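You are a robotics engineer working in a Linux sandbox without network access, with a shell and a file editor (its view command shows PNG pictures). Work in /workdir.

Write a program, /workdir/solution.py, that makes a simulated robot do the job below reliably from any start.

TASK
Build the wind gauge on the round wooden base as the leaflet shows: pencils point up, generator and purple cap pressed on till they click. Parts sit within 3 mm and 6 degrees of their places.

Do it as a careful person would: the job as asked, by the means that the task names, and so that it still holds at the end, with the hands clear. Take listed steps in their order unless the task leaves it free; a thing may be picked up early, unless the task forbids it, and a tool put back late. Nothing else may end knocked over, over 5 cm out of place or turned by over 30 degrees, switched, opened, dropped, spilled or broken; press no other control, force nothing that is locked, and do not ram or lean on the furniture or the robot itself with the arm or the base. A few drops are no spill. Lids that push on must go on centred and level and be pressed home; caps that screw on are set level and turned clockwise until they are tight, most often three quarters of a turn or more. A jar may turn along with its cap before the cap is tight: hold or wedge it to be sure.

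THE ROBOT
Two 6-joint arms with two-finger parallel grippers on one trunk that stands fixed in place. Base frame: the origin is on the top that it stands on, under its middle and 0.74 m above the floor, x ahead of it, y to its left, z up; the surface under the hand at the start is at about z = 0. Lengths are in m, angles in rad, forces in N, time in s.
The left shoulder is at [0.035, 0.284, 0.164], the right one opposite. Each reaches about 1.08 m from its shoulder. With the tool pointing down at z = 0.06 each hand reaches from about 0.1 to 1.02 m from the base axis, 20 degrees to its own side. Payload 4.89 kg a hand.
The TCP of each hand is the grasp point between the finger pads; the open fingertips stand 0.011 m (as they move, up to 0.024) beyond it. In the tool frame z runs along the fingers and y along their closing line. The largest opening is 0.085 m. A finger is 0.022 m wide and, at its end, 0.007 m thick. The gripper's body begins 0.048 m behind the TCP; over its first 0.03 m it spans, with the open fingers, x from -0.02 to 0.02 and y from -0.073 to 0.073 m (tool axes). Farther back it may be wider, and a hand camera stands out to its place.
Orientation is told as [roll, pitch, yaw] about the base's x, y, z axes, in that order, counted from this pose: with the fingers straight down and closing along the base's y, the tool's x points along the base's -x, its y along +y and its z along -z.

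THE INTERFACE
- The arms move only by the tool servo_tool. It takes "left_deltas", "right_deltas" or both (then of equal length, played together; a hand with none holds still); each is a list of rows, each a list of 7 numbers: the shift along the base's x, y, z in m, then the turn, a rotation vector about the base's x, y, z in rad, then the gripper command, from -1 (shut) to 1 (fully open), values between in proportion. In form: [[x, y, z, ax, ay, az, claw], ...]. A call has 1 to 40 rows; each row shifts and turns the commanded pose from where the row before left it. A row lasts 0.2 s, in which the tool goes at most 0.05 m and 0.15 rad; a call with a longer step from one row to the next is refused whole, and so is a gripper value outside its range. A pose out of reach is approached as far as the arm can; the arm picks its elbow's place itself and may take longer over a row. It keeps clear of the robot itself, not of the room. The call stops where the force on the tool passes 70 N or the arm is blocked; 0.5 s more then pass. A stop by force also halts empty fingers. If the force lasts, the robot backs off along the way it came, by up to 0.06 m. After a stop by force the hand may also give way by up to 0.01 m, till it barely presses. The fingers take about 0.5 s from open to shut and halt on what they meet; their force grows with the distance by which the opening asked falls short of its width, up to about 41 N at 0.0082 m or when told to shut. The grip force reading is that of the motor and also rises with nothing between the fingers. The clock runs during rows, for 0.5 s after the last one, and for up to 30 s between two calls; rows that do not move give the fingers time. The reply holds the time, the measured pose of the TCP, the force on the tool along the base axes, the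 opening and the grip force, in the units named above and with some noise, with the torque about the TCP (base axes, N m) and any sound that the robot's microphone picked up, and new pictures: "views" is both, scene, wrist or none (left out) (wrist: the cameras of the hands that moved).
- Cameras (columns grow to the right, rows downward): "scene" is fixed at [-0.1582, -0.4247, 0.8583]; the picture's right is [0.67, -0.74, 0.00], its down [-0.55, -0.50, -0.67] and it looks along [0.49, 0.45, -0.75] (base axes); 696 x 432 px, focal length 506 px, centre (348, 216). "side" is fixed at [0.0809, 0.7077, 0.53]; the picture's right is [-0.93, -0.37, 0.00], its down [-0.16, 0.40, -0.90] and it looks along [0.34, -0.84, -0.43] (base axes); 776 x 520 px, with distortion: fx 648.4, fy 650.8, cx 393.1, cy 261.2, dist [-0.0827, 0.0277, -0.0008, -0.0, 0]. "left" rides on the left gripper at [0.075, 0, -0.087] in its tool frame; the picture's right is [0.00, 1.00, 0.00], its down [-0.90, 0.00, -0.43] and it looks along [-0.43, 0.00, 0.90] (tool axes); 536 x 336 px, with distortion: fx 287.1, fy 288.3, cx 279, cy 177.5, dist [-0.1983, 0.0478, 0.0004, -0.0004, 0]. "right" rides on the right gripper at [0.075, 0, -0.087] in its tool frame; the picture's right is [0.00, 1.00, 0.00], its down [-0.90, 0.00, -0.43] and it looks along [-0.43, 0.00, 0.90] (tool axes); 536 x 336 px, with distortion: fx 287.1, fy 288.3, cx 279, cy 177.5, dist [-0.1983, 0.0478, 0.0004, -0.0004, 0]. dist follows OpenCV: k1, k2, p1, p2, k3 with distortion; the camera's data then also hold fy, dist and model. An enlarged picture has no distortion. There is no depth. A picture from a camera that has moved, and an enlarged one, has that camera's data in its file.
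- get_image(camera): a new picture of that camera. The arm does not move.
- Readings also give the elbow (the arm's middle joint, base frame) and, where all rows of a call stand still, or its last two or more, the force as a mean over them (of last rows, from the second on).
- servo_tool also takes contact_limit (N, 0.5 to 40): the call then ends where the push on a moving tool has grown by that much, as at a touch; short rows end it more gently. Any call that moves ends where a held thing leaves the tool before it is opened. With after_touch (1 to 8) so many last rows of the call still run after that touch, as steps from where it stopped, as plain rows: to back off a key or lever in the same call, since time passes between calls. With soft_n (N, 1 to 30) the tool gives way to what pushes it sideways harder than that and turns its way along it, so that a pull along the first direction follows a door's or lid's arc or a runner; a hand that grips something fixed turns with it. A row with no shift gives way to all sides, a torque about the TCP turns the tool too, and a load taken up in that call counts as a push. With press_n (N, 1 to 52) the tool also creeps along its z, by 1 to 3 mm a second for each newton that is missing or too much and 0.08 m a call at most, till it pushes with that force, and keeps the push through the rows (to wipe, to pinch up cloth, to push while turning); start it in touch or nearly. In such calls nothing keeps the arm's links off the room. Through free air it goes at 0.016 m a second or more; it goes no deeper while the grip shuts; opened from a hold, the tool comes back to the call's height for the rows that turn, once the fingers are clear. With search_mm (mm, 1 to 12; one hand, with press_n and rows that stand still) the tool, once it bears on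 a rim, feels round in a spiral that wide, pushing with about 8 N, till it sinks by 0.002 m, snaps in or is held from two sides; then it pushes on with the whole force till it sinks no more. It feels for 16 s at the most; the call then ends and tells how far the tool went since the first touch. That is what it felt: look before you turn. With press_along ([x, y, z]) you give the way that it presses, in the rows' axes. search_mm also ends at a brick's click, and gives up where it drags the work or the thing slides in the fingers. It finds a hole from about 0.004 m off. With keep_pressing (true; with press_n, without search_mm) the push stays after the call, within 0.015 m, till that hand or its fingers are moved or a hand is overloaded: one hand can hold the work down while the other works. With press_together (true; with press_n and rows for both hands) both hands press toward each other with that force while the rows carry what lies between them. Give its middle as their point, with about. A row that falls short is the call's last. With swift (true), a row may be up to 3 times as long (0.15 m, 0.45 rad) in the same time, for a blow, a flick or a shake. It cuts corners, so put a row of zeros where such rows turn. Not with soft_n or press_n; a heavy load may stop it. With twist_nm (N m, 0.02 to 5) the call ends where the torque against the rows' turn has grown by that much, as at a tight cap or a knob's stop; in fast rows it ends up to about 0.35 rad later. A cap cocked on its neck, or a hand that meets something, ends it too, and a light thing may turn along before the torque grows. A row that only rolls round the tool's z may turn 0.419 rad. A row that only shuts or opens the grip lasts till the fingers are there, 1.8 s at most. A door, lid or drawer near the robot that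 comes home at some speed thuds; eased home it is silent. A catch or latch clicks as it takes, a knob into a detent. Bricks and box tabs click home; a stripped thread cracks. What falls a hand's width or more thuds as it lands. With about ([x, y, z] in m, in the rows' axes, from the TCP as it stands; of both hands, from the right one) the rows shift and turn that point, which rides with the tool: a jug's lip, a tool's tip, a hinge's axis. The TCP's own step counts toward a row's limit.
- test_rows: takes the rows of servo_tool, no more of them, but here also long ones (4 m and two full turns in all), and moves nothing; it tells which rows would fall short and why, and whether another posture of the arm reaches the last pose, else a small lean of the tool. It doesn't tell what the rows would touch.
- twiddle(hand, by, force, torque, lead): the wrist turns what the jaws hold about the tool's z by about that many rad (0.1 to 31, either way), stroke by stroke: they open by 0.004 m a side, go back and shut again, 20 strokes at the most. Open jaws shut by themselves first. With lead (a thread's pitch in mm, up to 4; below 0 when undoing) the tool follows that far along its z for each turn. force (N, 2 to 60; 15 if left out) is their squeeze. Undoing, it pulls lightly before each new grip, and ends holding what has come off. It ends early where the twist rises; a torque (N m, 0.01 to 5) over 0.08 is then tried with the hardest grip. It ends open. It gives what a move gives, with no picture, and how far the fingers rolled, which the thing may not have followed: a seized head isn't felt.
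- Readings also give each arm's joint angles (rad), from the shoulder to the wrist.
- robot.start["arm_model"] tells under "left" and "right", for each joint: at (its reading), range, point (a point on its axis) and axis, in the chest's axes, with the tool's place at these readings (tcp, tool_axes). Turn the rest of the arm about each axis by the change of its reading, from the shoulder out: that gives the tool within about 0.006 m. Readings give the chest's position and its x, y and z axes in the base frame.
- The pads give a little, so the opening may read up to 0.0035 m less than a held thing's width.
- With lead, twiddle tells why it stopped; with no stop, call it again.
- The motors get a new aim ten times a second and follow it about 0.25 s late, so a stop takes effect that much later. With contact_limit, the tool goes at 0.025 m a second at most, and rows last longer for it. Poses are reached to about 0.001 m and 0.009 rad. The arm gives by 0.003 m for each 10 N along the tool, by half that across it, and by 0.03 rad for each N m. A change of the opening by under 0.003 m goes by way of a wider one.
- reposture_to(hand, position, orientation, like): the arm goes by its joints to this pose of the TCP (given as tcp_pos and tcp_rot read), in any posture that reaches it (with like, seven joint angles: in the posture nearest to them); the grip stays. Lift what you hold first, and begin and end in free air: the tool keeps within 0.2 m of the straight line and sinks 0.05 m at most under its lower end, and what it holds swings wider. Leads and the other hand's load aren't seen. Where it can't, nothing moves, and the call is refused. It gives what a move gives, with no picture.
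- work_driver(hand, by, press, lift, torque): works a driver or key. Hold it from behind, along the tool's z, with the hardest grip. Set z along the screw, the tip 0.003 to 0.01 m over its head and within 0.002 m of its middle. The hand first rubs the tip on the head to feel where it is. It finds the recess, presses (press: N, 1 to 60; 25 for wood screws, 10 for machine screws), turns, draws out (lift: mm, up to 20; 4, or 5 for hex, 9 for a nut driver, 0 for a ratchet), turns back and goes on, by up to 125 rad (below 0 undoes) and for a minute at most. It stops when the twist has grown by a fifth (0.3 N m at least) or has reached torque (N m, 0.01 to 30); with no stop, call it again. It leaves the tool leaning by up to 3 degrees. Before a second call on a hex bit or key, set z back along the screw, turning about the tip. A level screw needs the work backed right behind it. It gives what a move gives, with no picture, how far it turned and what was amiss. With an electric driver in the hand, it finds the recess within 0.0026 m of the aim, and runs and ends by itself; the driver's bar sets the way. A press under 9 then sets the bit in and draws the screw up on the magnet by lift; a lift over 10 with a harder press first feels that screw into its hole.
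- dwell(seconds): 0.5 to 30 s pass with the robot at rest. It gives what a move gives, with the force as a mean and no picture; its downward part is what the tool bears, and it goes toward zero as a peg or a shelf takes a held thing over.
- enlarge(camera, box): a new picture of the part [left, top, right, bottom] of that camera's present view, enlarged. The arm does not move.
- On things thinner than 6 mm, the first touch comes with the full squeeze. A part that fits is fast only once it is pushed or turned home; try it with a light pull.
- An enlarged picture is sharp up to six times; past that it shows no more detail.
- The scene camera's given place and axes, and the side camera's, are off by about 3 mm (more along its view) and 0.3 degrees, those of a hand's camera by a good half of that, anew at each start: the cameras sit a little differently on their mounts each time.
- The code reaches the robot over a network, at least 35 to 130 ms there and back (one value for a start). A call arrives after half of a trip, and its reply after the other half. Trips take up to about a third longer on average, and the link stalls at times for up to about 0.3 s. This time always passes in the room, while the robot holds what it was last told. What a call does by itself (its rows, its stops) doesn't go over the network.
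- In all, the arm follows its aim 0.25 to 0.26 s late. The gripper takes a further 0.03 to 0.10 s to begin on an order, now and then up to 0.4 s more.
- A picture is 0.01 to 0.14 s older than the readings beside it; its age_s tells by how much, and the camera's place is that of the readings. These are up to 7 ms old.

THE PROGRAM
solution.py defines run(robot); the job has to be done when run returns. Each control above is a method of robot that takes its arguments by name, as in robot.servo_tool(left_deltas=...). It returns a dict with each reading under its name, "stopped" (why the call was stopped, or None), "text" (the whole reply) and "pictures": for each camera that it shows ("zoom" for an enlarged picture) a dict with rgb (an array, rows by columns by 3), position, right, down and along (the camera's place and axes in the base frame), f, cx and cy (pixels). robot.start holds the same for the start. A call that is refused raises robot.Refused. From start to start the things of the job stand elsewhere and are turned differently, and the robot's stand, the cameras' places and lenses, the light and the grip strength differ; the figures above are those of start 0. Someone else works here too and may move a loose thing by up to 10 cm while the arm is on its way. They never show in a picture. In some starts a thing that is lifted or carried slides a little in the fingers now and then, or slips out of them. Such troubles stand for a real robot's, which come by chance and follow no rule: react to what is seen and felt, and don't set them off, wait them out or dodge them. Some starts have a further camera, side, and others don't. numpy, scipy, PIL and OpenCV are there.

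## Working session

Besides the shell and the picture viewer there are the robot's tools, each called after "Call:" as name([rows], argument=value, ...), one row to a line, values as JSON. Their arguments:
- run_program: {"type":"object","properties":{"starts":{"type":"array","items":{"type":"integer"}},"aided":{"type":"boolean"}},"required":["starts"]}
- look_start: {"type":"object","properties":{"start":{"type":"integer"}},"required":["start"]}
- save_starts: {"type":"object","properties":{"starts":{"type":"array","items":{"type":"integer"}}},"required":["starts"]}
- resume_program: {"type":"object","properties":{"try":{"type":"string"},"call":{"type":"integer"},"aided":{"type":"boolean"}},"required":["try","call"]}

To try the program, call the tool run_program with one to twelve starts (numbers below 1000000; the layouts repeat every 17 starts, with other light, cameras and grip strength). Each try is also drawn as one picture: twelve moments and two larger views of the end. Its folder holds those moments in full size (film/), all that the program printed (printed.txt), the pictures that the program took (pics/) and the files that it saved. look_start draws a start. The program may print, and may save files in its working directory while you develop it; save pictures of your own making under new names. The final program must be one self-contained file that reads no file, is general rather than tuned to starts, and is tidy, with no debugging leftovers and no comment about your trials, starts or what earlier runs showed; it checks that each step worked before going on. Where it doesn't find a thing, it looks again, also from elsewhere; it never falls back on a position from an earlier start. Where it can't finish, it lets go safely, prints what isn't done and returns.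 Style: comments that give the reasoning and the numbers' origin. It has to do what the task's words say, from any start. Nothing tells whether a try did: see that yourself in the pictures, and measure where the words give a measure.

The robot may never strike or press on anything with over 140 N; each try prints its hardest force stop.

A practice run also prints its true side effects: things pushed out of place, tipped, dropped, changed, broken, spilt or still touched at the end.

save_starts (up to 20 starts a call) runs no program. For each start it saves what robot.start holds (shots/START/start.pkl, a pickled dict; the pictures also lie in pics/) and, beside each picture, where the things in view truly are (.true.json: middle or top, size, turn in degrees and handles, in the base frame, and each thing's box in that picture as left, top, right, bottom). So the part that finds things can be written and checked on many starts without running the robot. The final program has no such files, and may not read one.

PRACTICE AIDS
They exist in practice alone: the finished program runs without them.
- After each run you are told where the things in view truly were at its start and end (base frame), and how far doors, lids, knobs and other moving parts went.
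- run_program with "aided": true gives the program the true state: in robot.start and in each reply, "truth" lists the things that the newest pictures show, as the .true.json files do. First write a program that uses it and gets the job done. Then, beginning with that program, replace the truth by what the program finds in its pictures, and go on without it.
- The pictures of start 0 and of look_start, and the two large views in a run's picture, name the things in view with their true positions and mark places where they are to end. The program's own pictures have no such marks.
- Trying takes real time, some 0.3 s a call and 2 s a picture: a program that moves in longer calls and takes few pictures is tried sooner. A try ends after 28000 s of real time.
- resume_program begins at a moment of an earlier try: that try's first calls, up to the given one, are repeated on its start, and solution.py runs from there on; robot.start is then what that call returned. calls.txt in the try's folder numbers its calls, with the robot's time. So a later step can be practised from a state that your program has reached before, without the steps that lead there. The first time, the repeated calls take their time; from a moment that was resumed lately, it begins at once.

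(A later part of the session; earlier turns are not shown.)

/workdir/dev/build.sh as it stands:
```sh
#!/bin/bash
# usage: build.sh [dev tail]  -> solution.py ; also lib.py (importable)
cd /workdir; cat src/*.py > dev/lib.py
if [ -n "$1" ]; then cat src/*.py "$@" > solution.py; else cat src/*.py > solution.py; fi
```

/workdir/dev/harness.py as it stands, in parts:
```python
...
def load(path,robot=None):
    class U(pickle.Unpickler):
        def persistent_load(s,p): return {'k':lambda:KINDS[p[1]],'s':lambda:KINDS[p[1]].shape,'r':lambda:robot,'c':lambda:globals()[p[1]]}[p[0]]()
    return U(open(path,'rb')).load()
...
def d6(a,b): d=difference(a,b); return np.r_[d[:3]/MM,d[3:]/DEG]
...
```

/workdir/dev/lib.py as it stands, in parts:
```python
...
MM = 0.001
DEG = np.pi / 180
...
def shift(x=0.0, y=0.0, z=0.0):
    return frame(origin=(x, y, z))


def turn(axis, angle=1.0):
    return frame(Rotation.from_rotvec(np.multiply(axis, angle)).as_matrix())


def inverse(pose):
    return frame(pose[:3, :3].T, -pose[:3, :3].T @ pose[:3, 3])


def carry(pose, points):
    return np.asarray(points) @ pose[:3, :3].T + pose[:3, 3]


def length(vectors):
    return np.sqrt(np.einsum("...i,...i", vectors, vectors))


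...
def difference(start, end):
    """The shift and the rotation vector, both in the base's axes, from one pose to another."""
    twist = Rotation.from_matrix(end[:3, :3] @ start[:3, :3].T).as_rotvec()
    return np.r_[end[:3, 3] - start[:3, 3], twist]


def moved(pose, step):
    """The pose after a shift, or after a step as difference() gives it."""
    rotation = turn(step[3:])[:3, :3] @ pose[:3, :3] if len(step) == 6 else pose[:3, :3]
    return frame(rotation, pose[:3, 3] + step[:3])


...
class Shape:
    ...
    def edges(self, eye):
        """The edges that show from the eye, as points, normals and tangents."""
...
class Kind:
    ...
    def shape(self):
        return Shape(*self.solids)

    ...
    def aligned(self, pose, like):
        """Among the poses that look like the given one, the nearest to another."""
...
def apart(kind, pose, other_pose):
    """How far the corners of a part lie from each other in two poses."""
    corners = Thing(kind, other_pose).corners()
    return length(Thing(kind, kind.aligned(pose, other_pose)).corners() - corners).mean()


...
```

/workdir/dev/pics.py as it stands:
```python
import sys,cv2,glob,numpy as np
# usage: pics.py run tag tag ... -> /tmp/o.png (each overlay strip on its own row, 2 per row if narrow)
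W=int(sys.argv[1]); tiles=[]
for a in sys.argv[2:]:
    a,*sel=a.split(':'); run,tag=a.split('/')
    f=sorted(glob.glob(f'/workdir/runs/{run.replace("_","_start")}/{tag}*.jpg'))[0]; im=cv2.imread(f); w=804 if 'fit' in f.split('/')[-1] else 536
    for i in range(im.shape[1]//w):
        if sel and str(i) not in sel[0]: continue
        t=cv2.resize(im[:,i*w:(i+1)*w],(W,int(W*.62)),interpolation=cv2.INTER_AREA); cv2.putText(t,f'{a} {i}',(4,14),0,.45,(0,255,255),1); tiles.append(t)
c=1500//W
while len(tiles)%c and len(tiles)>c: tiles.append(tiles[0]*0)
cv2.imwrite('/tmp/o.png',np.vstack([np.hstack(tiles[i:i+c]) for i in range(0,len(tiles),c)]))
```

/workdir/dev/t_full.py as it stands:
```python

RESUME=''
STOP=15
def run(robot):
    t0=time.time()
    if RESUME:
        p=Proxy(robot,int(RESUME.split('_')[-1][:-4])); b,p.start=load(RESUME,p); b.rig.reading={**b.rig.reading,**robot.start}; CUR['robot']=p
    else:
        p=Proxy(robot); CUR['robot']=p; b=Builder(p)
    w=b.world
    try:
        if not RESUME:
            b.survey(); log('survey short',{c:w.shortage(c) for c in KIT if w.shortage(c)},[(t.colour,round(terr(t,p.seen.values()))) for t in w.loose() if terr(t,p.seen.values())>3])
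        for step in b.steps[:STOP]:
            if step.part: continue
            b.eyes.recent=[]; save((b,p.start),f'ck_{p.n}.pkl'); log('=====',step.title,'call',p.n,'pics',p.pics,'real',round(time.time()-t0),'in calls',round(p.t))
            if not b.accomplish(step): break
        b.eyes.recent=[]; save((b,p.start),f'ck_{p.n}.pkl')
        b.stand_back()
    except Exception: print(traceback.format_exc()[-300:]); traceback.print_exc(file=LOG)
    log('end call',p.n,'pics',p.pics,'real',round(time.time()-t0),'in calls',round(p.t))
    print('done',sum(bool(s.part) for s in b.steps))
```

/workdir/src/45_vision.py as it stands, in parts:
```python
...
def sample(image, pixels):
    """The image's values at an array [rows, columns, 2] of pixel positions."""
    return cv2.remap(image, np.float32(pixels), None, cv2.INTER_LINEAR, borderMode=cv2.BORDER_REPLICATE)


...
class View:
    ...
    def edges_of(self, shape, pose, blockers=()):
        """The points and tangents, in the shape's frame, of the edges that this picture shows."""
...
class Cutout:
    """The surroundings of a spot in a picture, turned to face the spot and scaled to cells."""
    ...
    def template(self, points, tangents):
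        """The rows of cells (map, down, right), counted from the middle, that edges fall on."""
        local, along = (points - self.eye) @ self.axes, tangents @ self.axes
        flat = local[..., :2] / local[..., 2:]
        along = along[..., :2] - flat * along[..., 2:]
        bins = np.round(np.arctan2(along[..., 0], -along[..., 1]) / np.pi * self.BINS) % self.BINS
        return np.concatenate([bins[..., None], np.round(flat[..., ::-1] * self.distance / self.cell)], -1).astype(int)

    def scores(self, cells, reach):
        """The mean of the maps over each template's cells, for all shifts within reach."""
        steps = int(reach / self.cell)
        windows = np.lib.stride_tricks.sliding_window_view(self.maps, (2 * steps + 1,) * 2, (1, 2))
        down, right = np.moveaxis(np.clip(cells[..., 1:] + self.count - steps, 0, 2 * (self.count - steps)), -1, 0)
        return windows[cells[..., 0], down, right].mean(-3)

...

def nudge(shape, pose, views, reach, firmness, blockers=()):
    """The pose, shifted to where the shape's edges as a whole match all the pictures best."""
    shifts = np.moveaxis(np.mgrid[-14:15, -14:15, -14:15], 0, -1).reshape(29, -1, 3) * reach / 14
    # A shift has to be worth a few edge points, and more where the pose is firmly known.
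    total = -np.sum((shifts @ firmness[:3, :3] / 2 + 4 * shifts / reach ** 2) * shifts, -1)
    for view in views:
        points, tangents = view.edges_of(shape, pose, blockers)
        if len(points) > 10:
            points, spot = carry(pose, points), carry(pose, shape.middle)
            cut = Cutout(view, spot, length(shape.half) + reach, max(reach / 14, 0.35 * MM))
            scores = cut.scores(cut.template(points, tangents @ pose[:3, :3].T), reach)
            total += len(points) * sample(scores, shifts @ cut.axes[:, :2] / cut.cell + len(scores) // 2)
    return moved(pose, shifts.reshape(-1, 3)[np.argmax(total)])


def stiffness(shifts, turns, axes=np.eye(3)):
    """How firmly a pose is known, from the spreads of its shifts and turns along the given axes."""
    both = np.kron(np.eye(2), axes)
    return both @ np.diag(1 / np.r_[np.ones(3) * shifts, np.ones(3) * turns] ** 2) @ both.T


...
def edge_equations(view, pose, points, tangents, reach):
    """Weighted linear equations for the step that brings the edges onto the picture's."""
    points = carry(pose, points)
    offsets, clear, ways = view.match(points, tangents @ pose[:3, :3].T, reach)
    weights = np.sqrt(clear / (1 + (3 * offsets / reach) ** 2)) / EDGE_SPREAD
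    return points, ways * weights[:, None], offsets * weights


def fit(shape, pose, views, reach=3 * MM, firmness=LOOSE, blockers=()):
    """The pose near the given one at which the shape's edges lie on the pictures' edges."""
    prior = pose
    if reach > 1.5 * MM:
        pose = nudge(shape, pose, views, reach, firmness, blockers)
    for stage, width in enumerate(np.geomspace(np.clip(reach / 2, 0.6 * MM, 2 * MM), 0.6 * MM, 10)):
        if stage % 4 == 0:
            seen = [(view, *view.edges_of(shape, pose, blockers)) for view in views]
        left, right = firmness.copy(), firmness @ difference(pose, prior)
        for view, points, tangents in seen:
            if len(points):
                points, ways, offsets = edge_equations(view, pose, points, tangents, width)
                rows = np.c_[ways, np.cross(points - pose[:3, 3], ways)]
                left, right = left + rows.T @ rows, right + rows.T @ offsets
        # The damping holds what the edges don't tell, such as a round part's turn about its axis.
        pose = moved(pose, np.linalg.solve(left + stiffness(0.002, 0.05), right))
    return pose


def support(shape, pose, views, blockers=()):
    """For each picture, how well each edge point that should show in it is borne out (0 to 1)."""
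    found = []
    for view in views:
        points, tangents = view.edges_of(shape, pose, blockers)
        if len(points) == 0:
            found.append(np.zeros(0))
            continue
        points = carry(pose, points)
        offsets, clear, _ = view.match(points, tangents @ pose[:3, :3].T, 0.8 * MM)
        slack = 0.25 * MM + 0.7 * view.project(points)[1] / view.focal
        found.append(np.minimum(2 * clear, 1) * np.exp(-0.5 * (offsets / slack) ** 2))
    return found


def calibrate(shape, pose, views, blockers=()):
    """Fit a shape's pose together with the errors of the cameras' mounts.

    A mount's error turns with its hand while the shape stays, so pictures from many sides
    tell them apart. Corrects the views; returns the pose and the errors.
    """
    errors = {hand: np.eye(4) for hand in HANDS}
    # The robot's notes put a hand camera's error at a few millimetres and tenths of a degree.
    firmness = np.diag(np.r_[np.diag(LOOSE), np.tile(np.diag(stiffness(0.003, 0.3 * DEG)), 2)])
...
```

View /workdir/start0/pics/000_scene.png

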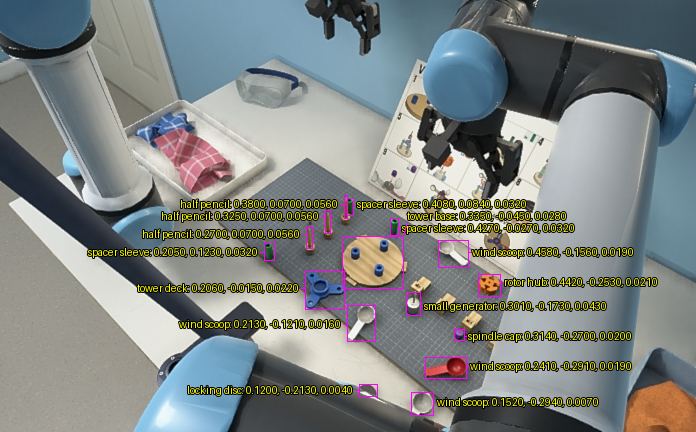

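```bash
cd /workdir; ls runs/019_start0 | head -30; ls runs/019_start0 | wc -l; for s in 0 3 6 7 9 14; do echo "== $s: $(ls runs/019_start$s/fit*.pkl | wc -l) fits, $(ls runs/019_start$s/rec*.pkl | wc -l) recs"; done; dev/lg 019_0 '===== pencil 1' '===== sleeve 1'; du -sh runs; df -h . | tail -1
```

```text
calls.txt
ck_1012.pkl
ck_166.pkl
ck_212.pkl
ck_250.pkl
ck_307.pkl
ck_345.pkl
ck_380.pkl
ck_414.pkl
ck_450.pkl
ck_485.pkl
ck_608.pkl
ck_649.pkl
ck_698.pkl
ck_85.pkl
ck_926.pkl
ck_974.pkl
film
film.png
fit097_58_pencil.jpg
fit097_58_pencil.pkl
fit1012_245_generator.jpg
fit1012_245_generator.pkl
fit1012_246_cap.jpg
fit1012_246_cap.pkl
fit112_61_pencil.jpg
fit112_61_pencil.pkl
fit127_64_pencil.jpg
fit127_64_pencil.pkl
fit142_67_pencil.jpg
515
== 0: 114 fits, 132 recs
== 3: 17 fits, 252 recs
== 6: 10 fits, 103 recs
== 7: 70 fits, 84 recs
== 9: 12 fits, 163 recs
== 14: 66 fits, 88 recs
===== pencil 1 call 85 pics 43 real 263 in calls 176
   rec088_56_yellow at[382.64  73.6   56.02] tilt2 ev61 like[0.8] err4.5 t0.7
   rec093_57_yellow at[380.27  69.4   55.6 ] tilt1 ev127 like[0.86 0.74] err0.8 t2.2
 plan 0.4 0.6s
     right w7 lean1 az-135 tip[ 0.  0. 46.] gap4 so0.04 c0.2+0.1
     right w7 lean0 az-150 tip[ 0.  0. 46.] gap4 so0.04 c0.2+0.1
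   fit097_58_pencil moved[ 0.02 -0.06  0.09 -0.06 -0.03 -0.  ] at[380.21  69.75  11.7 ] tilt0.5 sc[0.17 0.91 0.79]
  SETBACK the pencil has been moved
   rec102_59_yellow at[382.48  73.86  55.67] tilt2 ev62 like[0.8] err4.6 t0.7
   rec107_60_yellow at[380.39  70.12  55.35] tilt0 ev125 like[0.85 0.73] err0.8 t2.0
 plan 0.4 0.2s
     right w7 lean0 az-135 tip[ 0.  0. 46.] gap4 so0.04 c0.2+0.1
     right w7 lean0 az-150 tip[ 0.  0. 46.] gap4 so0.04 c0.2+0.1
   fit112_61_pencil moved[-0.19  0.12  0.25  0.08  0.14 -0.  ] at[379.9   70.22  11.6 ] tilt0.5 sc[0.35 0.9  0.79]
  SETBACK the pencil has been moved
   rec117_62_yellow at[382.47  73.92  55.84] tilt2 ev59 like[0.79] err4.6 t1.3
   rec122_63_yellow at[380.31  70.1   55.13] tilt0 ev130 like[0.86 0.77] err0.9 t2.9
 plan 0.4 0.2s
     right w7 lean0 az-135 tip[ 0.  0. 46.] gap4 so0.04 c0.2+0.1
     right w7 lean0 az-150 tip[ 0.  0. 46.] gap4 so0.04 c0.2+0.1
   fit127_64_pencil moved[-0.18  0.12  0.23  0.07  0.13 -0.  ] at[379.85  70.22  11.36] tilt0.5 sc[0.32 0.92 0.79]
  SETBACK the pencil has been moved
   rec132_65_yellow at[382.33  73.97  55.57] tilt2 ev60 like[0.79] err4.6 t0.8
   rec137_66_yellow at[380.28  70.27  55.24] tilt0 ev130 like[0.86 0.76] err0.9 t2.3
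 plan 0.4 0.4s
     right w7 lean0 az-135 tip[ 0.  0. 46.] gap4 so0.04 c0.2+0.1
     right w7 lean0 az-150 tip[ 0.  0. 46.] gap4 so0.04 c0.2+0.1
   fit142_67_pencil moved[-0.16  0.08  0.49 -0.02  0.06  0.  ] at[379.84  70.35  11.73] tilt0.4 sc[0.52 0.93 0.77]
   fit153_68_pencil moved[-0.51  0.24  0.58  0.35 -0.61 -0.  ] at[370.59 -44.56  58.62] tilt1.0 sc[0.82 0.77]
   fit153_69_base moved[-0.16  0.31 -0.21 -0.17  0.29  0.02] at[334.99 -44.73  11.63] tilt0.2 sc[0.86 0.73]
   fit166_70_base moved[-0.04  0.12 -0.02  0.02 -0.14  0.1 ] at[334.95 -44.61  11.61] tilt0.1 sc[0.79 0.87]
   fit166_71_pencil moved[ 0.88  0.67 -1.42  0.52 -0.67  0.  ] at[371.61 -43.65  23.3 ] tilt0.6 sc[0.85 0.83]
  CHECK pencil 1 [ 0.64  0.75 -0.27  0.33 -0.51 -0.  ]
===== pencil 2 call 166 pics 67 real 475 in calls 359
   rec169_72_yellow at[319.81  66.99  54.94] tilt3 ev69 like[0.88] err6.1 t0.7
   rec173_73_yellow at[318.36  66.14  54.72] tilt0 ev65 like[0.05 0.9 ] err7.8 t2.4
  SETBACK the pencil is not where it was seen
   rec177_74_yellow at[325.82  71.07  56.45] tilt1 ev54 like[0.79] err1.4 t0.8
   rec178_75_white at[511.06  71.93  40.52] tilt3 ev18 like[0.4] err235.0 t1.2
   rec178_76_metal at[470.89  44.45  41.11] tilt123 ev-20 like[0.26] err275.9 t0.7
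   rec178_77_black at[471.42  46.55  41.85] tilt101 ev-32 like[0.] err438.5 t0.4
   rec181_78_yellow at[326.42  67.36  56.14] tilt2 ev72 like[0.87] err3.0 t0.6
   rec185_79_yellow at[324.9   69.95  55.59] tilt0 ev133 like[0.79 0.86] err0.4 t2.1
 plan 0.4 0.2s
     right w7 lean0 az-135 tip[ 0.  0. 46.] gap4 so0.04 c0.2+0.1
     right w7 lean0 az-135 tip[ 0.  0. 46.] gap4 so0.04 c0.2+0.1
   fit190_80_pencil moved[-0.05  0.12 -0.02  0.   -0.04 -0.  ] at[325.    70.21  11.57] tilt0.3 sc[0.76 0.78 0.9 ]
   fit201_81_pencil moved[ 0.4   0.55 -1.04 -1.14  0.54  0.  ] at[317.22 -13.66  56.33] tilt1.4 sc[0.77 0.71]
   fit201_82_base moved[ 0.16  0.05  0.27 -0.08 -0.02  0.09] at[335.11 -44.56  11.88] tilt0.1 sc[0.9  0.79]
   fit212_83_base moved[-0.55 -0.49  0.02  0.11 -0.01  0.3 ] at[334.56 -45.05  11.9 ] tilt0.0 sc[0.83 0.87]
   fit212_84_pencil moved[-1.02 -1.07  1.49 -0.25  0.13  0.  ] at[315.83 -14.26  23.86] tilt0.4 sc[0.87 0.85]
  CHECK pencil 2 [-0.34 -0.16 -0.07 -0.32  0.26  0.  ]
===== pencil 3 call 212 pics 82 real 582 in calls 449
   rec215_85_yellow at[274.24  72.64  55.98] tilt2 ev75 like[0.9] err5.0 t1.5
   rec219_86_yellow at[269.86  70.17  55.31] tilt1 ev122 like[0.73 0.83] err0.7 t3.2
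   rec221_87_blue at[217.82  -4.91  21.68] tilt0 ev474 like[0.87 0.69] err0.5 t2.4
 plan 0.4 0.2s
     right w7 lean1 az-121 tip[ 0.  0. 46.] gap4 so0.04 c0.2+0.1
     right w7 lean0 az-149 tip[ 0.  0. 46.] gap4 so0.04 c0.2+0.1
   fit225_88_pencil moved[ 0.02  0.01  0.36 -0.04 -0.01 -0.  ] at[270.11  70.56  11.67] tilt0.5 sc[0.83 0.76 0.88]
   fit236_89_pencil moved[-0.74 -0.49  1.46 -0.46 -0.52  0.  ] at[315.4  -76.43  59.32] tilt0.5 sc[0.85 0.94]
   fit236_90_base moved[-0.24  0.18 -0.14 -0.06  0.09  0.01] at[334.32 -44.86  11.76] tilt0.1 sc[0.85 0.76]
   fit250_91_base moved[ 0.45  0.55  0.15  0.06 -0.23  0.26] at[334.76 -44.32  11.91] tilt0.1 sc[0.82 0.86]
   fit250_92_pencil moved[-0.23  0.17 -1.79  0.38 -0.11 -0.  ] at[316.46 -75.85  23.23] tilt0.3 sc[0.87 0.74]
  CHECK pencil 3 [-0.81 -0.05 -0.64  0.26  0.14  0.  ]
===== sleeve 1 call 250 pics 92 real 682 in calls 536
3.5G	runs
/dev/vda        252G  5.3G   76G   7% /
```

```bash
cd /workdir; rm -rf /tmp/src_bak2; cp -r src /tmp/src_bak2; python - <<'EOF'
import re
p='src/45_vision.py'; s=open(p).read()
old=s[s.index("def nudge("):s.index("def stiffness(")]
new='''# Turns to try, in units of their spread: none, and some strewn evenly (by a sequence of
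# irrational steps) over twice the spread.
TRIAL_TURNS = 4 * ((0.5 + np.arange(60)[:, None] * 1.22074408 ** -np.arange(1, 4)) % 1 - 0.5)


def nudge(shape, pose, views, reach, firmness, blockers=()):
    """The pose, shifted and turned to where the shape's edges as a whole match all the pictures best."""
    spot, radius, cell = carry(pose, shape.middle), length(shape.half), max(reach / 14, 0.35 * MM)
    shifts = np.moveaxis(np.mgrid[-14:15, -14:15, -14:15], 0, -1).reshape(29, -1, 3) * reach / 14
    weights, axes = np.linalg.eigh(firmness[3:, 3:])
    spreads = np.minimum(weights ** -0.5, 0.5 * reach / radius)
    trials = TRIAL_TURNS[:1 + int(np.prod(1 + spreads * radius / cell))]
    twists = trials * spreads @ axes.T
    rotations = Rotation.from_rotvec(twists).as_matrix().transpose(0, 2, 1)
    # A change has to be worth a few edge points, and more where the pose is firmly known.
    total = np.float32(-np.sum((shifts @ firmness[:3, :3] / 2 + 4 * shifts / reach ** 2) * shifts, -1)
                       - np.sum(trials ** 2, 1)[:, None, None] / 2)
    for view in views:
        points, tangents = view.edges_of(shape, pose, blockers)
        if len(points) > 10:
            cut, some = Cutout(view, spot, radius + 2 * reach, cell), slice(None, None, len(points) // 200 + 1)
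            templates = cut.template((carry(pose, points[some]) - spot) @ rotations + spot,
                                     tangents[some] @ pose[:3, :3].T @ rotations)
            places = np.float32(shifts @ cut.axes[:, :2] / cell + int(reach / cell))
            total += [len(points) * sample(cut.scores(cells, reach), places) for cells in templates]
    twist, *place = np.unravel_index(np.argmax(total), total.shape)
    return shift(*spot + shifts[tuple(place)]) @ turn(twists[twist]) @ shift(*-spot) @ pose


'''
s=s.replace(old,new)
old=s[s.index("def fit("):s.index("def support(")]
new='''def settle(shape, pose, views, width, firmness, blockers):
    """Draw the shape's edges onto the pictures' edges, from within a width of them."""
    prior = pose
    for stage, width in enumerate(np.geomspace(width, 0.6 * MM, 10)):
        if stage % 4 == 0:
            seen = [(view, *view.edges_of(shape, pose, blockers)) for view in views]
        left, right = firmness.copy(), firmness @ difference(pose, prior)
        for view, points, tangents in seen:
            if len(points):
                points, ways, offsets = edge_equations(view, pose, points, tangents, width)
                rows = np.c_[ways, np.cross(points - pose[:3, 3], ways)]
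                left, right = left + rows.T @ rows, right + rows.T @ offsets
        # The damping holds what the edges don't tell, such as a round part's turn about its axis.
        pose = moved(pose, np.linalg.solve(left + stiffness(0.002, 0.05), right))
    return pose


def fit(shape, pose, views, reach, firmness, blockers=()):
    """The pose within reach of the given one at which the shape's edges lie on the pictures' edges."""
    starts = [pose]
    if reach > 6 * MM:  # a wide search is coarse, so it may do worse than none
        starts.append(nudge(shape, pose, views, reach, firmness, blockers))
    reach = min(reach, 5 * MM)
    poses = [settle(shape, nudge(shape, start, views, reach, firmness, blockers), views,
                    np.clip(reach / 2, 1.2 * MM, 2 * MM), firmness, blockers) for start in starts]
    return poses[0] if len(poses) == 1 else max(poses, key=lambda pose: evidence(shape, pose, views, blockers))


'''
s=s.replace(old,new)
s=s.replace('''def calibrate(''','''def evidence(shape, pose, views, blockers=()):
    """The count of edge points that are borne out, less the share of all that chance would give."""
    return np.sum(np.concatenate(support(shape, pose, views, blockers)) - 0.35)


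def calibrate(''')
open(p,'w').write(s)
EOF
dev/build.sh dev/harness.py dev/t_full.py
cat > dev/e_fit.py <<'EOF'
from ld import *
import collections
mode=sys.argv[1]; N=int(sys.argv[2]) if len(sys.argv)>2 else 1
rng=np.random.default_rng(1); res=collections.defaultdict(list); T=[]
for f in sorted(glob.glob('runs/019_start*/fit*.pkl')):
    kind,prior,pose,views,a,k,bl=load(f); reach=a[0]; sh=kind.shape
    what={6*MM:'held',4*MM:'check',1.5*MM:'last',2*MM:'re'}[reach]
    if what!=mode: continue
    sc=lambda p:np.array([e.mean() if len(e)>10 else np.nan for e in support(sh,p,views,bl)])
    tag=f.split('/')[1][9:]+'/'+f.split('/')[2][:-4]
    if what=='last':
        t=time.time(); p=fit(sh,prior,views,3*MM,stiffness(2*MM,3*DEG),bl); print(tag,sc(pose),'->',sc(p),d6(prior,kind.aligned(p,prior)),f'{time.time()-t:.1f}'); continue
    if what=='held':
        tool=min([arm[0] for arm in views[0].arms],key=lambda T:abs(inverse(T)@np.r_[carry(pose,sh.middle),1])[1]+ length(T[:3,3]-carry(pose,sh.middle)))
        F=stiffness((6*MM,.5*MM,6*MM),(2*DEG,8*DEG,2*DEG),tool[:3,:3]); R=18*MM
    else: F=stiffness(3*MM,3*DEG); R=5*MM
    colour=kind.colour
    vs=views
    t=time.time(); p0=fit(sh,prior,vs,R,F,bl); T.append(time.time()-t)
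    e0=apart(kind,p0,pose)/MM
    if e0>.6 or np.nanmin(sc(p0))<.55: print('  base',tag,sc(pose),sc(p0),f'{e0:.1f}')
    for i in range(N):
        if what=='held':
            d=rng.uniform(-1,1,3); q=tool@shift(d[0]*.012,0,d[1]*.008)@turn(Y,d[2]*12*DEG)@inverse(tool)@p0
        else: q=moved(p0,np.r_[rng.uniform(-1,1,3)*2*MM,rng.uniform(-1,1,3)*4*DEG])
        p=fit(sh,q,vs,R,F,bl); e=apart(kind,p,p0)/MM; res[kind.name].append(e)
        if e>1: print(tag,f'e{e:.1f}',d6(p0,kind.aligned(p,p0)),sc(p0),sc(p),'from',d6(p0,q))
for k,v in res.items(): print(k,len(v),np.median(v).round(2),np.sum(np.array(v)>1))
print(np.mean(T) if T else '')
EOF
(dev/py dev/e_fit.py held 2 > /tmp/held.txt 2>&1 &) ; dev/py dev/e_fit.py last | cut -c1-130;  dev/py dev/e_fit.py check 2; sleep 60; cat /tmp/held.txt
```

```text
0/fit097_58_pencil [0.17 0.91 0.79] -> [0.19 0.9  0.77] [-0.02  0.1   0.09  0.07  0.01 -0.  ] 0.4
0/fit112_61_pencil [0.35 0.9  0.79] -> [0.77 0.9  0.55] [ 0.13 -0.09  0.01 -0.35 -0.5   0.  ] 0.3
0/fit127_64_pencil [0.32 0.92 0.79] -> [0.73 0.91 0.53] [ 0.25 -0.18  0.3  -0.47 -0.64  0.  ] 0.3
0/fit142_67_pencil [0.53 0.93 0.77] -> [0.74 0.9  0.63] [ 0.13 -0.11  0.07 -0.32 -0.41  0.  ] 0.3
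0/fit190_80_pencil [0.76 0.78 0.9 ] -> [0.77 0.77 0.9 ] [-0.04  0.1   0.   -0.01 -0.05 -0.  ] 0.3
0/fit225_88_pencil [0.82 0.76 0.88] -> [0.83 0.76 0.88] [-0.03 -0.03  0.36 -0.08  0.03 -0.  ] 0.3
0/fit263_95_sleeve [0.87 0.84 0.86] -> [0.87 0.85 0.85] [ 0.04  0.05  0.01 -0.23  0.    0.  ] 0.2
0/fit284_99_sleeve [0.79 0.89 0.93] -> [0.79 0.89 0.93] [ 0.07  0.22  0.05  0.11  0.04 -0.  ] 0.2
0/fit321_106_sleeve [0.61 0.89 0.95] -> [0.71 0.81 0.94] [ 0.01  0.03  0.   -0.43 -0.14 -0.  ] 0.2
0/fit357_113_sleeve [0.9  0.93 0.84] -> [0.91 0.93 0.84] [ 0.04  0.01  0.01 -0.13 -0.04  0.  ] 0.2
0/fit393_120_deck [0.76 0.82 0.82] -> [0.76 0.82 0.82] [ 0.05 -0.06  0.06 -0.   -0.   -0.  ] 0.6
0/fit427_127_generator [0.64 0.73 0.69] -> [0.64 0.73 0.69] [ 0.19  0.16 -0.01  0.35 -0.3   0.  ] 0.3
0/fit464_140_hub [0.83 0.83 0.68] -> [0.83 0.83 0.68] [ 0.11 -0.04 -0.06 -0.14  0.12  0.15] 0.3
0/fit499_150_scoop [0.71 0.76 0.77] -> [0.72 0.76 0.77] [ 0.05 -0.08  0.   -0.02  0.01  0.28] 0.4
0/fit547_158_scoop [0.68 0.81 0.77] -> [0.72 0.81 0.76] [ 0.26  0.01  0.09 -0.03  0.24 -0.06] 0.4
0/fit584_165_scoop [0.48 0.78 0.47] -> [0.87 0.78 0.85] [ 1.98 -0.06  3.09  3.26 -1.06 -2.18] 0.4
0/fit625_175_scoop [0.84 0.82 0.76] -> [0.84 0.82 0.76] [ 0.1   0.   -0.    0.15  0.02  0.02] 0.4
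0/fit663_182_scoop [0.71 0.81 0.83] -> [0.73 0.81 0.83] [-0.01 -0.07  0.01  0.02  0.71  0.36] 0.4
0/fit712_190_scoop [0.75 0.82 0.72] -> [0.75 0.82 0.72] [ 0.06 -0.13  0.09 -0.12 -0.03 -0.08] 0.4
0/fit760_198_scoop [0.84 0.75 0.64] -> [0.87 0.78 0.77] [ 0.01 -1.49  3.15  0.14 -3.47 -1.71] 0.4
0/fit799_205_scoop [0.71 0.6  0.45] -> [0.42 0.66 0.54] [ 0.14  4.14  2.68  1.44 -2.77  4.15] 0.4
0/fit832_209_scoop [0.71 0.84 0.77] -> [0.74 0.83 0.77] [ 0.17  0.05  0.01  0.09 -0.2   0.04] 0.4
0/fit868_216_scoop [0.81 0.73 0.89] -> [0.81 0.73 0.89] [ 0.06 -0.04  0.02 -0.76  0.05 -0.26] 0.4
0/fit902_223_scoop [0.79 0.72 0.88] -> [0.8  0.72 0.88] [ 0.01 -0.01  0.02 -0.96  0.01 -0.3 ] 0.4
0/fit950_235_disc [0.83 0.89 0.87] -> [0.84 0.88 0.87] [ 0.19 -0.08  0.07 -0.31 -0.45  0.  ] 0.2
0/fit987_242_cap [0.83 0.86 0.91] -> [0.84 0.86 0.9 ] [ 0.   -0.09  0.05 -0.21  0.38  0.  ] 0.1
14/fit095_37_pencil [0.86 0.88 0.88] -> [0.87 0.89 0.88] [-0.23  0.12  0.12  0.1   0.21 -0.  ] 0.3
14/fit132_44_pencil [0.77 0.91 0.8 ] -> [0.76 0.9  0.81] [ 0.06  0.03 -0.33  0.13  0.06  0.  ] 0.3
14/fit234_77_pencil [0.85 0.7  0.87] -> [0.85 0.7  0.86] [ 0.22  0.21  0.05  0.16 -0.08  0.  ] 0.3
14/fit271_84_sleeve [0.93 0.91 0.89] -> [0.92 0.91 0.89] [-0.06 -0.03 -0.02 -0.    0.07 -0.  ] 0.2
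14/fit308_91_sleeve [0.97 0.76 0.93] -> [0.97 0.76 0.93] [ 0.02 -0.02 -0.01  0.03 -0.02 -0.  ] 0.2
14/fit343_98_sleeve [0.93 0.9  0.81] -> [0.93 0.9  0.82] [ 0.03 -0.06  0.01 -0.05  0.21  0.  ] 0.2
14/fit382_105_deck [0.12 0.83 0.81] -> [0.12 0.83 0.81] [-0.    0.   -0.    0.   -0.   -0.01] 0.6
14/fit396_108_deck [0.86 0.89 0.69] -> [0.86 0.89 0.71] [ 0.11  0.1   0.02 -0.07  0.09  0.28] 0.5
14/fit431_115_deck [0.82 0.78 0.81] -> [0.82 0.78 0.81] [ 0.09 -0.04 -0.    0.    0.   -0.05] 0.6
14/fit468_122_deck [0.87 0.75 0.81] -> [0.87 0.75 0.81] [ 0.2  -0.    0.01 -0.01 -0.09 -0.18] 0.6
14/fit505_129_deck [0.82 0.77 0.81] -> [0.82 0.77 0.81] [-0.    0.21  0.05  0.07  0.04 -0.05] 0.6
14/fit543_136_deck [0.82 0.82 0.87] -> [0.82 0.82 0.87] [ 0.02 -0.06 -0.03  0.05  0.03 -0.04] 0.6
14/fit579_143_deck [0.84 0.79 0.83] -> [0.84 0.79 0.83] [ 0.16  0.11  0.01  0.01 -0.03 -0.01] 0.6
14/fit615_150_deck [0.85 0.8  0.83] -> [0.85 0.8  0.83] [ 0.11  0.11  0.01  0.03 -0.   -0.02] 0.6
3/fit092_53_pencil [0.45 0.85 0.81] -> [0.58 0.85 0.77] [-0.04 -0.13 -0.13  0.11  0.11 -0.  ] 0.3
3/fit136_63_pencil [0.71 0.75 0.91] -> [0.72 0.75 0.9 ] [-0.09  0.17  0.    0.08  0.02  0.  ] 0.3
3/fit257_87_pencil [0.46 0.64 0.41] -> [0.45 0.66 0.42] [ 0.29 -0.28  0.09 -0.1   0.14 -0.  ] 0.3
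3/fit352_120_pencil [0.83 0.79 0.8 ] -> [0.83 0.79 0.81] [ 0.25  0.09 -0.03 -0.21 -0.13 -0.  ] 0.3
6/fit125_66_pencil [0.84 0.86 0.89] -> [0.83 0.86 0.89] [-0.02 -0.13  0.03 -0.12  0.02  0.  ] 0.3
6/fit162_73_pencil [0.85 0.93 0.84] -> [0.85 0.93 0.84] [-0.02 -0.02  0.06 -0.04 -0.02  0.  ] 0.3
7/fit099_57_pencil [0.81 0.89 0.85] -> [0.81 0.89 0.85] [-0.29  0.32  0.21  0.27  0.24 -0.  ] 0.3
7/fit136_64_pencil [0.88 0.91 0.86] -> [0.88 0.91 0.86] [ 0.   -0.03  0.18 -0.05  0.   -0.  ] 0.3
7/fit173_72_pencil [0.84 0.8  0.83] -> [0.83 0.8  0.83] [-0.07 -0.06  0.24 -0.09  0.05  0.  ] 0.3
7/fit211_79_sleeve [0.91 0.91 0.95] -> [0.92 0.91 0.95] [ 0.03 -0.04 -0.   -0.21 -0.11  0.  ] 0.2
7/fit249_86_sleeve [0.9  0.91 0.93] -> [0.9  0.92 0.93] [-0.07  0.04 -0.02 -0.01 -0.06 -0.  ] 0.2
7/fit285_94_sleeve [0.91 0.95 0.95] -> [0.91 0.95 0.95] [-0.1   0.1   0.04 -0.02  0.05  0.  ] 0.2
7/fit321_101_deck [0.84 0.85 0.82] -> [0.84 0.84 0.82] [-0.08  0.05  0.02 -0.03  0.01  0.  ] 0.6
7/fit356_108_deck [0.84 0.84 0.83] -> [0.84 0.84 0.82] [-0.1   0.11  0.06  0.09 -0.01  0.04] 0.6
7/fit390_115_deck [0.8  0.79 0.85] -> [0.8  0.79 0.85] [ 0.05 -0.13  0.01  0.1  -0.04  0.03] 0.6
7/fit426_122_deck [0.81 0.83 0.81] -> [0.81 0.83 0.81] [0.04 0.04 0.04 0.08 0.01 0.01] 0.6
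7/fit459_129_deck [0.82 0.83 0.8 ] -> [0.82 0.83 0.8 ] [ 0.04  0.04  0.04  0.09 -0.01  0.02] 0.6
7/fit492_136_deck [0.75 0.84 0.8 ] -> [0.76 0.83 0.8 ] [ 0.09  0.05  0.03  0.05 -0.02  0.03] 0.6
7/fit527_143_deck [0.86 0.83 0.83] -> [0.86 0.83 0.83] [ 0.01  0.03  0.02  0.06 -0.03 -0.  ] 0.6
7/fit562_150_deck [0.83 0.86 0.79] -> [0.83 0.86 0.79] [-0.05  0.04  0.06  0.1   0.04 -0.01] 0.6
9/fit110_62_pencil [0.8  0.83 0.77] -> [0.8  0.83 0.77] [-0.08  0.03 -0.05 -0.08 -0.01  0.  ] 0.3
9/fit142_68_pencil [0.77 0.77 0.82] -> [0.76 0.77 0.82] [ 0.02 -0.03  0.04 -0.02  0.01 -0.  ] 0.3
9/fit192_79_pencil [0.78 0.84 0.83] -> [0.78 0.84 0.82] [-0.01  0.02  0.2   0.    0.02 -0.  ] 0.3

0/fit166_71_pencil e1.2 [ 1.87  1.08  0.1   0.76 -1.33 -0.  ] [0.86 0.82] [0.84 0.81] from [-0.68  1.15 -0.79 -0.37 -2.93 -0.78]
  base 0/fit533_155_scoop [0.64 0.87] [0.84 0.9 ] 2.6
  base 0/fit570_162_scoop [0.77 0.6 ] [0.84 0.8 ] 4.3
  base 0/fit649_179_scoop [0.63 0.87] [0.69 0.85] 0.6
  base 0/fit698_187_scoop [0.82 0.55] [0.85 0.83] 1.6
  base 0/fit746_195_scoop [0.58 0.87] [0.81 0.91] 3.1
  base 0/fit786_202_scoop [0.83 0.55] [0.87 0.68] 6.4
  base 0/fit855_213_scoop [0.81 0.57] [0.81 0.75] 1.6
  base 0/fit889_220_scoop [0.86 0.53] [0.87 0.76] 2.2
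  base 3/fit160_67_pencil [0.1  0.23] [0.14 0.11] 5.7
3/fit160_67_pencil e4.1 [-1.01 -0.43 -3.35  0.36  2.87 -0.1 ] [0.14 0.11] [0.14 0.14] from [ 0.73 -0.24 -0.33  1.67 -1.53  0.11]
3/fit160_67_pencil e7.2 [ 2.45 -3.59  1.63 -7.22 -5.8  -0.2 ] [0.14 0.11] [0.14 0.18] from [-0.96 -0.43  0.13 -2.74 -1.79 -0.64]
  base 6/fit187_77_pencil [0.84 0.63] [0.83 0.76] 2.8
cap 2 0.04 0
pencil 32 0.16 3
sleeve 18 0.01 0
deck 32 0.0 0
generator 2 0.13 0
hub 2 0.0 0
scoop 20 0.03 0
disc 2 0.03 0
0.2485468474301425
0/fit153_68_pencil e11.8 [  4.42   2.45 -11.06   0.31  -1.55  -0.01] [0.81 0.76] [0.87 0.62] from [ 8.75  5.09 -6.37  4.27 -7.39 -0.03]
0/fit153_68_pencil e6.4 [-5.25 -3.64 -1.14 -0.65 -0.3  -0.01] [0.81 0.76] [0.51 0.66] from [-7.38 -4.28  3.04  0.92 -1.59 -0.01]
  base 0/fit201_81_pencil [0.77 0.71] [0.88 0.64] 3.9
0/fit201_81_pencil e9.1 [-4.28 -5.66  1.1  -9.52  6.94 -0.01] [0.88 0.64] [0.56 0.76] from [-6.56 -6.74  1.48 -0.85  0.83  0.  ]
0/fit201_81_pencil e7.3 [ 3.53  5.   -1.77 -0.94  0.78 -0.  ] [0.88 0.64] [0.73 0.65] from [ 7.05  7.26 -4.16 -0.66  0.64  0.  ]
0/fit236_89_pencil e2.8 [-1.04 -0.25  2.62 -0.61  0.51 -0.01] [0.85 0.94] [0.79 0.82] from [ 8.4   5.03 -4.49  2.43 -4.05  0.01]
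0/fit236_89_pencil e3.4 [-1.28 -0.3   3.19 -0.67  0.6  -0.01] [0.85 0.94] [0.79 0.78] from [ 3.39  2.06  5.86  1.2  -1.99  0.01]
0/fit559_159_scoop e3.1 [ 0.12  2.29 -0.5   0.71  0.81 -2.04] [0.79 0.72] [0.62 0.72] from [ 0.04 -3.27  0.03  7.32  0.08 -0.01]
0/fit559_159_scoop e11.2 [-2.98  3.2   9.97 13.79 -1.37 -1.62] [0.79 0.72] [0.46 0.74] from [-0.09  9.06  8.13 -0.43 -0.    0.  ]
  base 0/fit734_192_scoop [0.72 0.68] [0.56 0.76] 1.4
0/fit734_192_scoop e1.2 [-0.39  0.13  0.02  0.36 -0.35  1.56] [0.56 0.76] [0.72 0.69] from [-7.02 -0.6  -5.04 -0.68  7.26  0.09]
  base 0/fit810_206_scoop [0.87 0.4 ] [0.88 0.64] 6.0
0/fit810_206_scoop e1.0 [-0.43  0.7   1.02 -0.33 -1.25  0.75] [0.88 0.64] [0.85 0.59] from [ 2.74  0.33 -1.56  0.13 -1.05  0.  ]
  base 0/fit879_217_scoop [0.89 0.66] [0.89 0.65] 1.0
0/fit916_224_scoop e1.0 [ 0.54 -1.07  0.39  0.48 -0.28 -1.27] [0.73 0.69] [0.88 0.64] from [-10.98  -1.49  -7.72  -1.43   9.92   0.12]
  base 14/fit107_38_pencil [0.88 0.78] [0.72 0.74] 0.9
14/fit107_38_pencil e3.3 [-0.05  0.07 -0.11  3.39 -2.35  0.01] [0.72 0.74] [0.8  0.38] from [-3.64 -3.64  1.82  3.47 -3.48 -0.02]
14/fit143_45_pencil e10.2 [-8.25 -9.69  5.03 -4.04  3.12  0.04] [0.91 0.7 ] [0.64 0.5 ] from [-15.44 -15.63   3.12  -8.09   8.02   0.1 ]
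14/fit245_78_pencil e1.5 [-0.19  0.06  0.22 -0.91  1.62 -0.  ] [0.89 0.63] [0.81 0.62] from [-5.83 -5.88  3.09 -7.51  7.46  0.02]
14/fit356_99_sleeve e10.3 [-4.89 -4.38  8.6   1.23 -3.13 -0.01] [0.89 0.78] [0.71 0.31] from [-6.88 -6.95  7.59  3.35 -3.32 -0.  ]
3/fit103_54_pencil e3.3 [ 0.   -0.15  0.34 -2.36  3.28  0.05] [0.86 0.78] [0.6  0.79] from [17.32  9.78  5.84  3.66 -6.43 -0.07]
3/fit103_54_pencil e1.0 [ 0.05 -0.07  0.17 -0.82  0.85  0.01] [0.86 0.78] [0.76 0.8 ] from [-12.35  -7.05   2.05  -5.42   9.54   0.11]
3/fit147_64_pencil e3.8 [ 0.25  0.17 -0.21  2.12 -4.35 -0.04] [0.91 0.7 ] [0.71 0.8 ] from [-11.4  -11.03  -4.59  -2.87   2.96   0.02]
  base 3/fit269_88_pencil [0.35 0.22] [0.47 0.29] 6.9
3/fit269_88_pencil e12.3 [-3.73  6.42 -4.16 -1.79 10.13 -0.83] [0.47 0.29] [0.3  0.68] from [15.13 14.82  1.99  6.82 -6.97  0.  ]
3/fit269_88_pencil e2.4 [-0.72 -0.69  2.36 -0.8   0.76 -0.03] [0.47 0.29] [0.48 0.3 ] from [ 3.27  3.2   3.44  3.96 -4.04  0.  ]
  base 3/fit363_121_pencil [0.78 0.58] [0.89 0.53] 5.2
3/fit363_121_pencil e7.0 [-1.5   1.6   4.39  5.11  4.65 -0.01] [0.89 0.53] [0.56 0.59] from [-1.7   1.71  6.63  4.11  4.07  0.  ]
3/fit363_121_pencil e4.0 [ 1.08 -1.19 -3.36 -2.14 -1.82  0.  ] [0.89 0.53] [0.71 0.5 ] from [ 7.55 -7.62  0.06 -7.94 -7.87 -0.  ]
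6/fit137_67_pencil e1.8 [ 0.45  0.52 -1.69 -0.09 -0.23 -0.01] [0.86 0.86] [0.78 0.8 ] from [ 8.31  8.34 -2.09  5.83 -5.83 -0.1 ]
  base 6/fit173_74_pencil [0.75 0.76] [0.83 0.63] 2.3
6/fit173_74_pencil e10.8 [ 4.4   6.41 -6.11  8.91 -6.12  0.01] [0.83 0.63] [0.66 0.63] from [ 3.96  6.86  1.35  0.76 -0.44  0.  ]
6/fit173_74_pencil e4.3 [ 1.53  2.58  2.98  3.65 -2.12  0.  ] [0.83 0.63] [0.73 0.67] from [ 2.52  4.4   4.59  9.95 -5.74  0.05]
7/fit147_65_pencil e7.6 [-3.62 -3.92 -4.29 -5.6   5.42 -0.  ] [0.85 0.76] [0.85 0.66] from [ 9.55  9.66  1.98  2.74 -2.71  0.  ]
7/fit147_65_pencil e2.6 [ 0.11 -0.08  0.36  2.09 -2.38 -0.  ] [0.85 0.76] [0.79 0.7 ] from [ 2.32  2.35  2.46  7.13 -7.05  0.01]
7/fit186_73_pencil e3.6 [-0.06  0.29  0.1   3.55 -2.83 -0.02] [0.9  0.87] [0.66 0.76] from [ 0.91  0.91 -0.96  6.5  -6.51 -0.01]
7/fit186_73_pencil e1.8 [ 0.1  -0.24  0.17 -1.92  1.04  0.01] [0.9  0.87] [0.75 0.72] from [15.23 15.21  1.89  6.92 -6.93 -0.01]
  base 9/fit121_63_pencil [0.84 0.44] [0.84 0.45] 0.0
9/fit121_63_pencil e11.7 [ 1.91  3.35 -8.98 -3.49  1.92  0.01] [0.84 0.45] [0.78 0.6 ] from [ 6.86 11.7  -4.09  4.6  -2.7  -0.01]
9/fit121_63_pencil e7.4 [ 0.65  1.8  -3.78  6.81 -3.07 -0.03] [0.84 0.45] [0.75 0.47] from [-2.02 -3.44  0.13  4.06 -2.39 -0.01]
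9/fit154_69_pencil e9.7 [-0.39  4.34 -8.89  0.73 -0.07  0.  ] [0.76 0.88] [0.68 0.8 ] from [ 5.79 10.    0.32  2.57 -1.49  0.  ]
9/fit154_69_pencil e1.3 [-0.04 -0.36  1.17 -0.63  0.02 -0.  ] [0.76 0.88] [0.76 0.89] from [ 5.48  9.47  1.47  9.62 -5.57  0.  ]
  base 9/fit203_80_pencil [0.84 0.7 ] [0.78 0.67] 2.8
9/fit203_80_pencil e5.8 [-4.71 -6.65  2.6  -3.04  2.52 -0.06] [0.78 0.67] [0.71 0.64] from [ -8.66 -15.25   7.9   -6.82   3.91   0.06]
9/fit203_80_pencil e9.9 [-2.86 -3.9  -5.34  3.87 -1.82  0.01] [0.78 0.67] [0.61 0.75] from [ -6.16 -10.68  -6.58  -3.42   1.96   0.03]
pencil 36 3.48 29
sleeve 18 0.02 1
deck 32 0.01 0
generator 2 0.05 0
hub 2 0.01 0
scoop 28 0.2 5
disc 2 0.02 0
cap 2 0.16 0
0.5221028249771869
```

```bash
cd /workdir; python dev/pics.py 500 019_0/fit153_68 019_0/fit201_81 019_9/fit154_69 019_6/fit173_74 019_3/fit269_88 019_9/fit121_63
```

```text
(no output)
```

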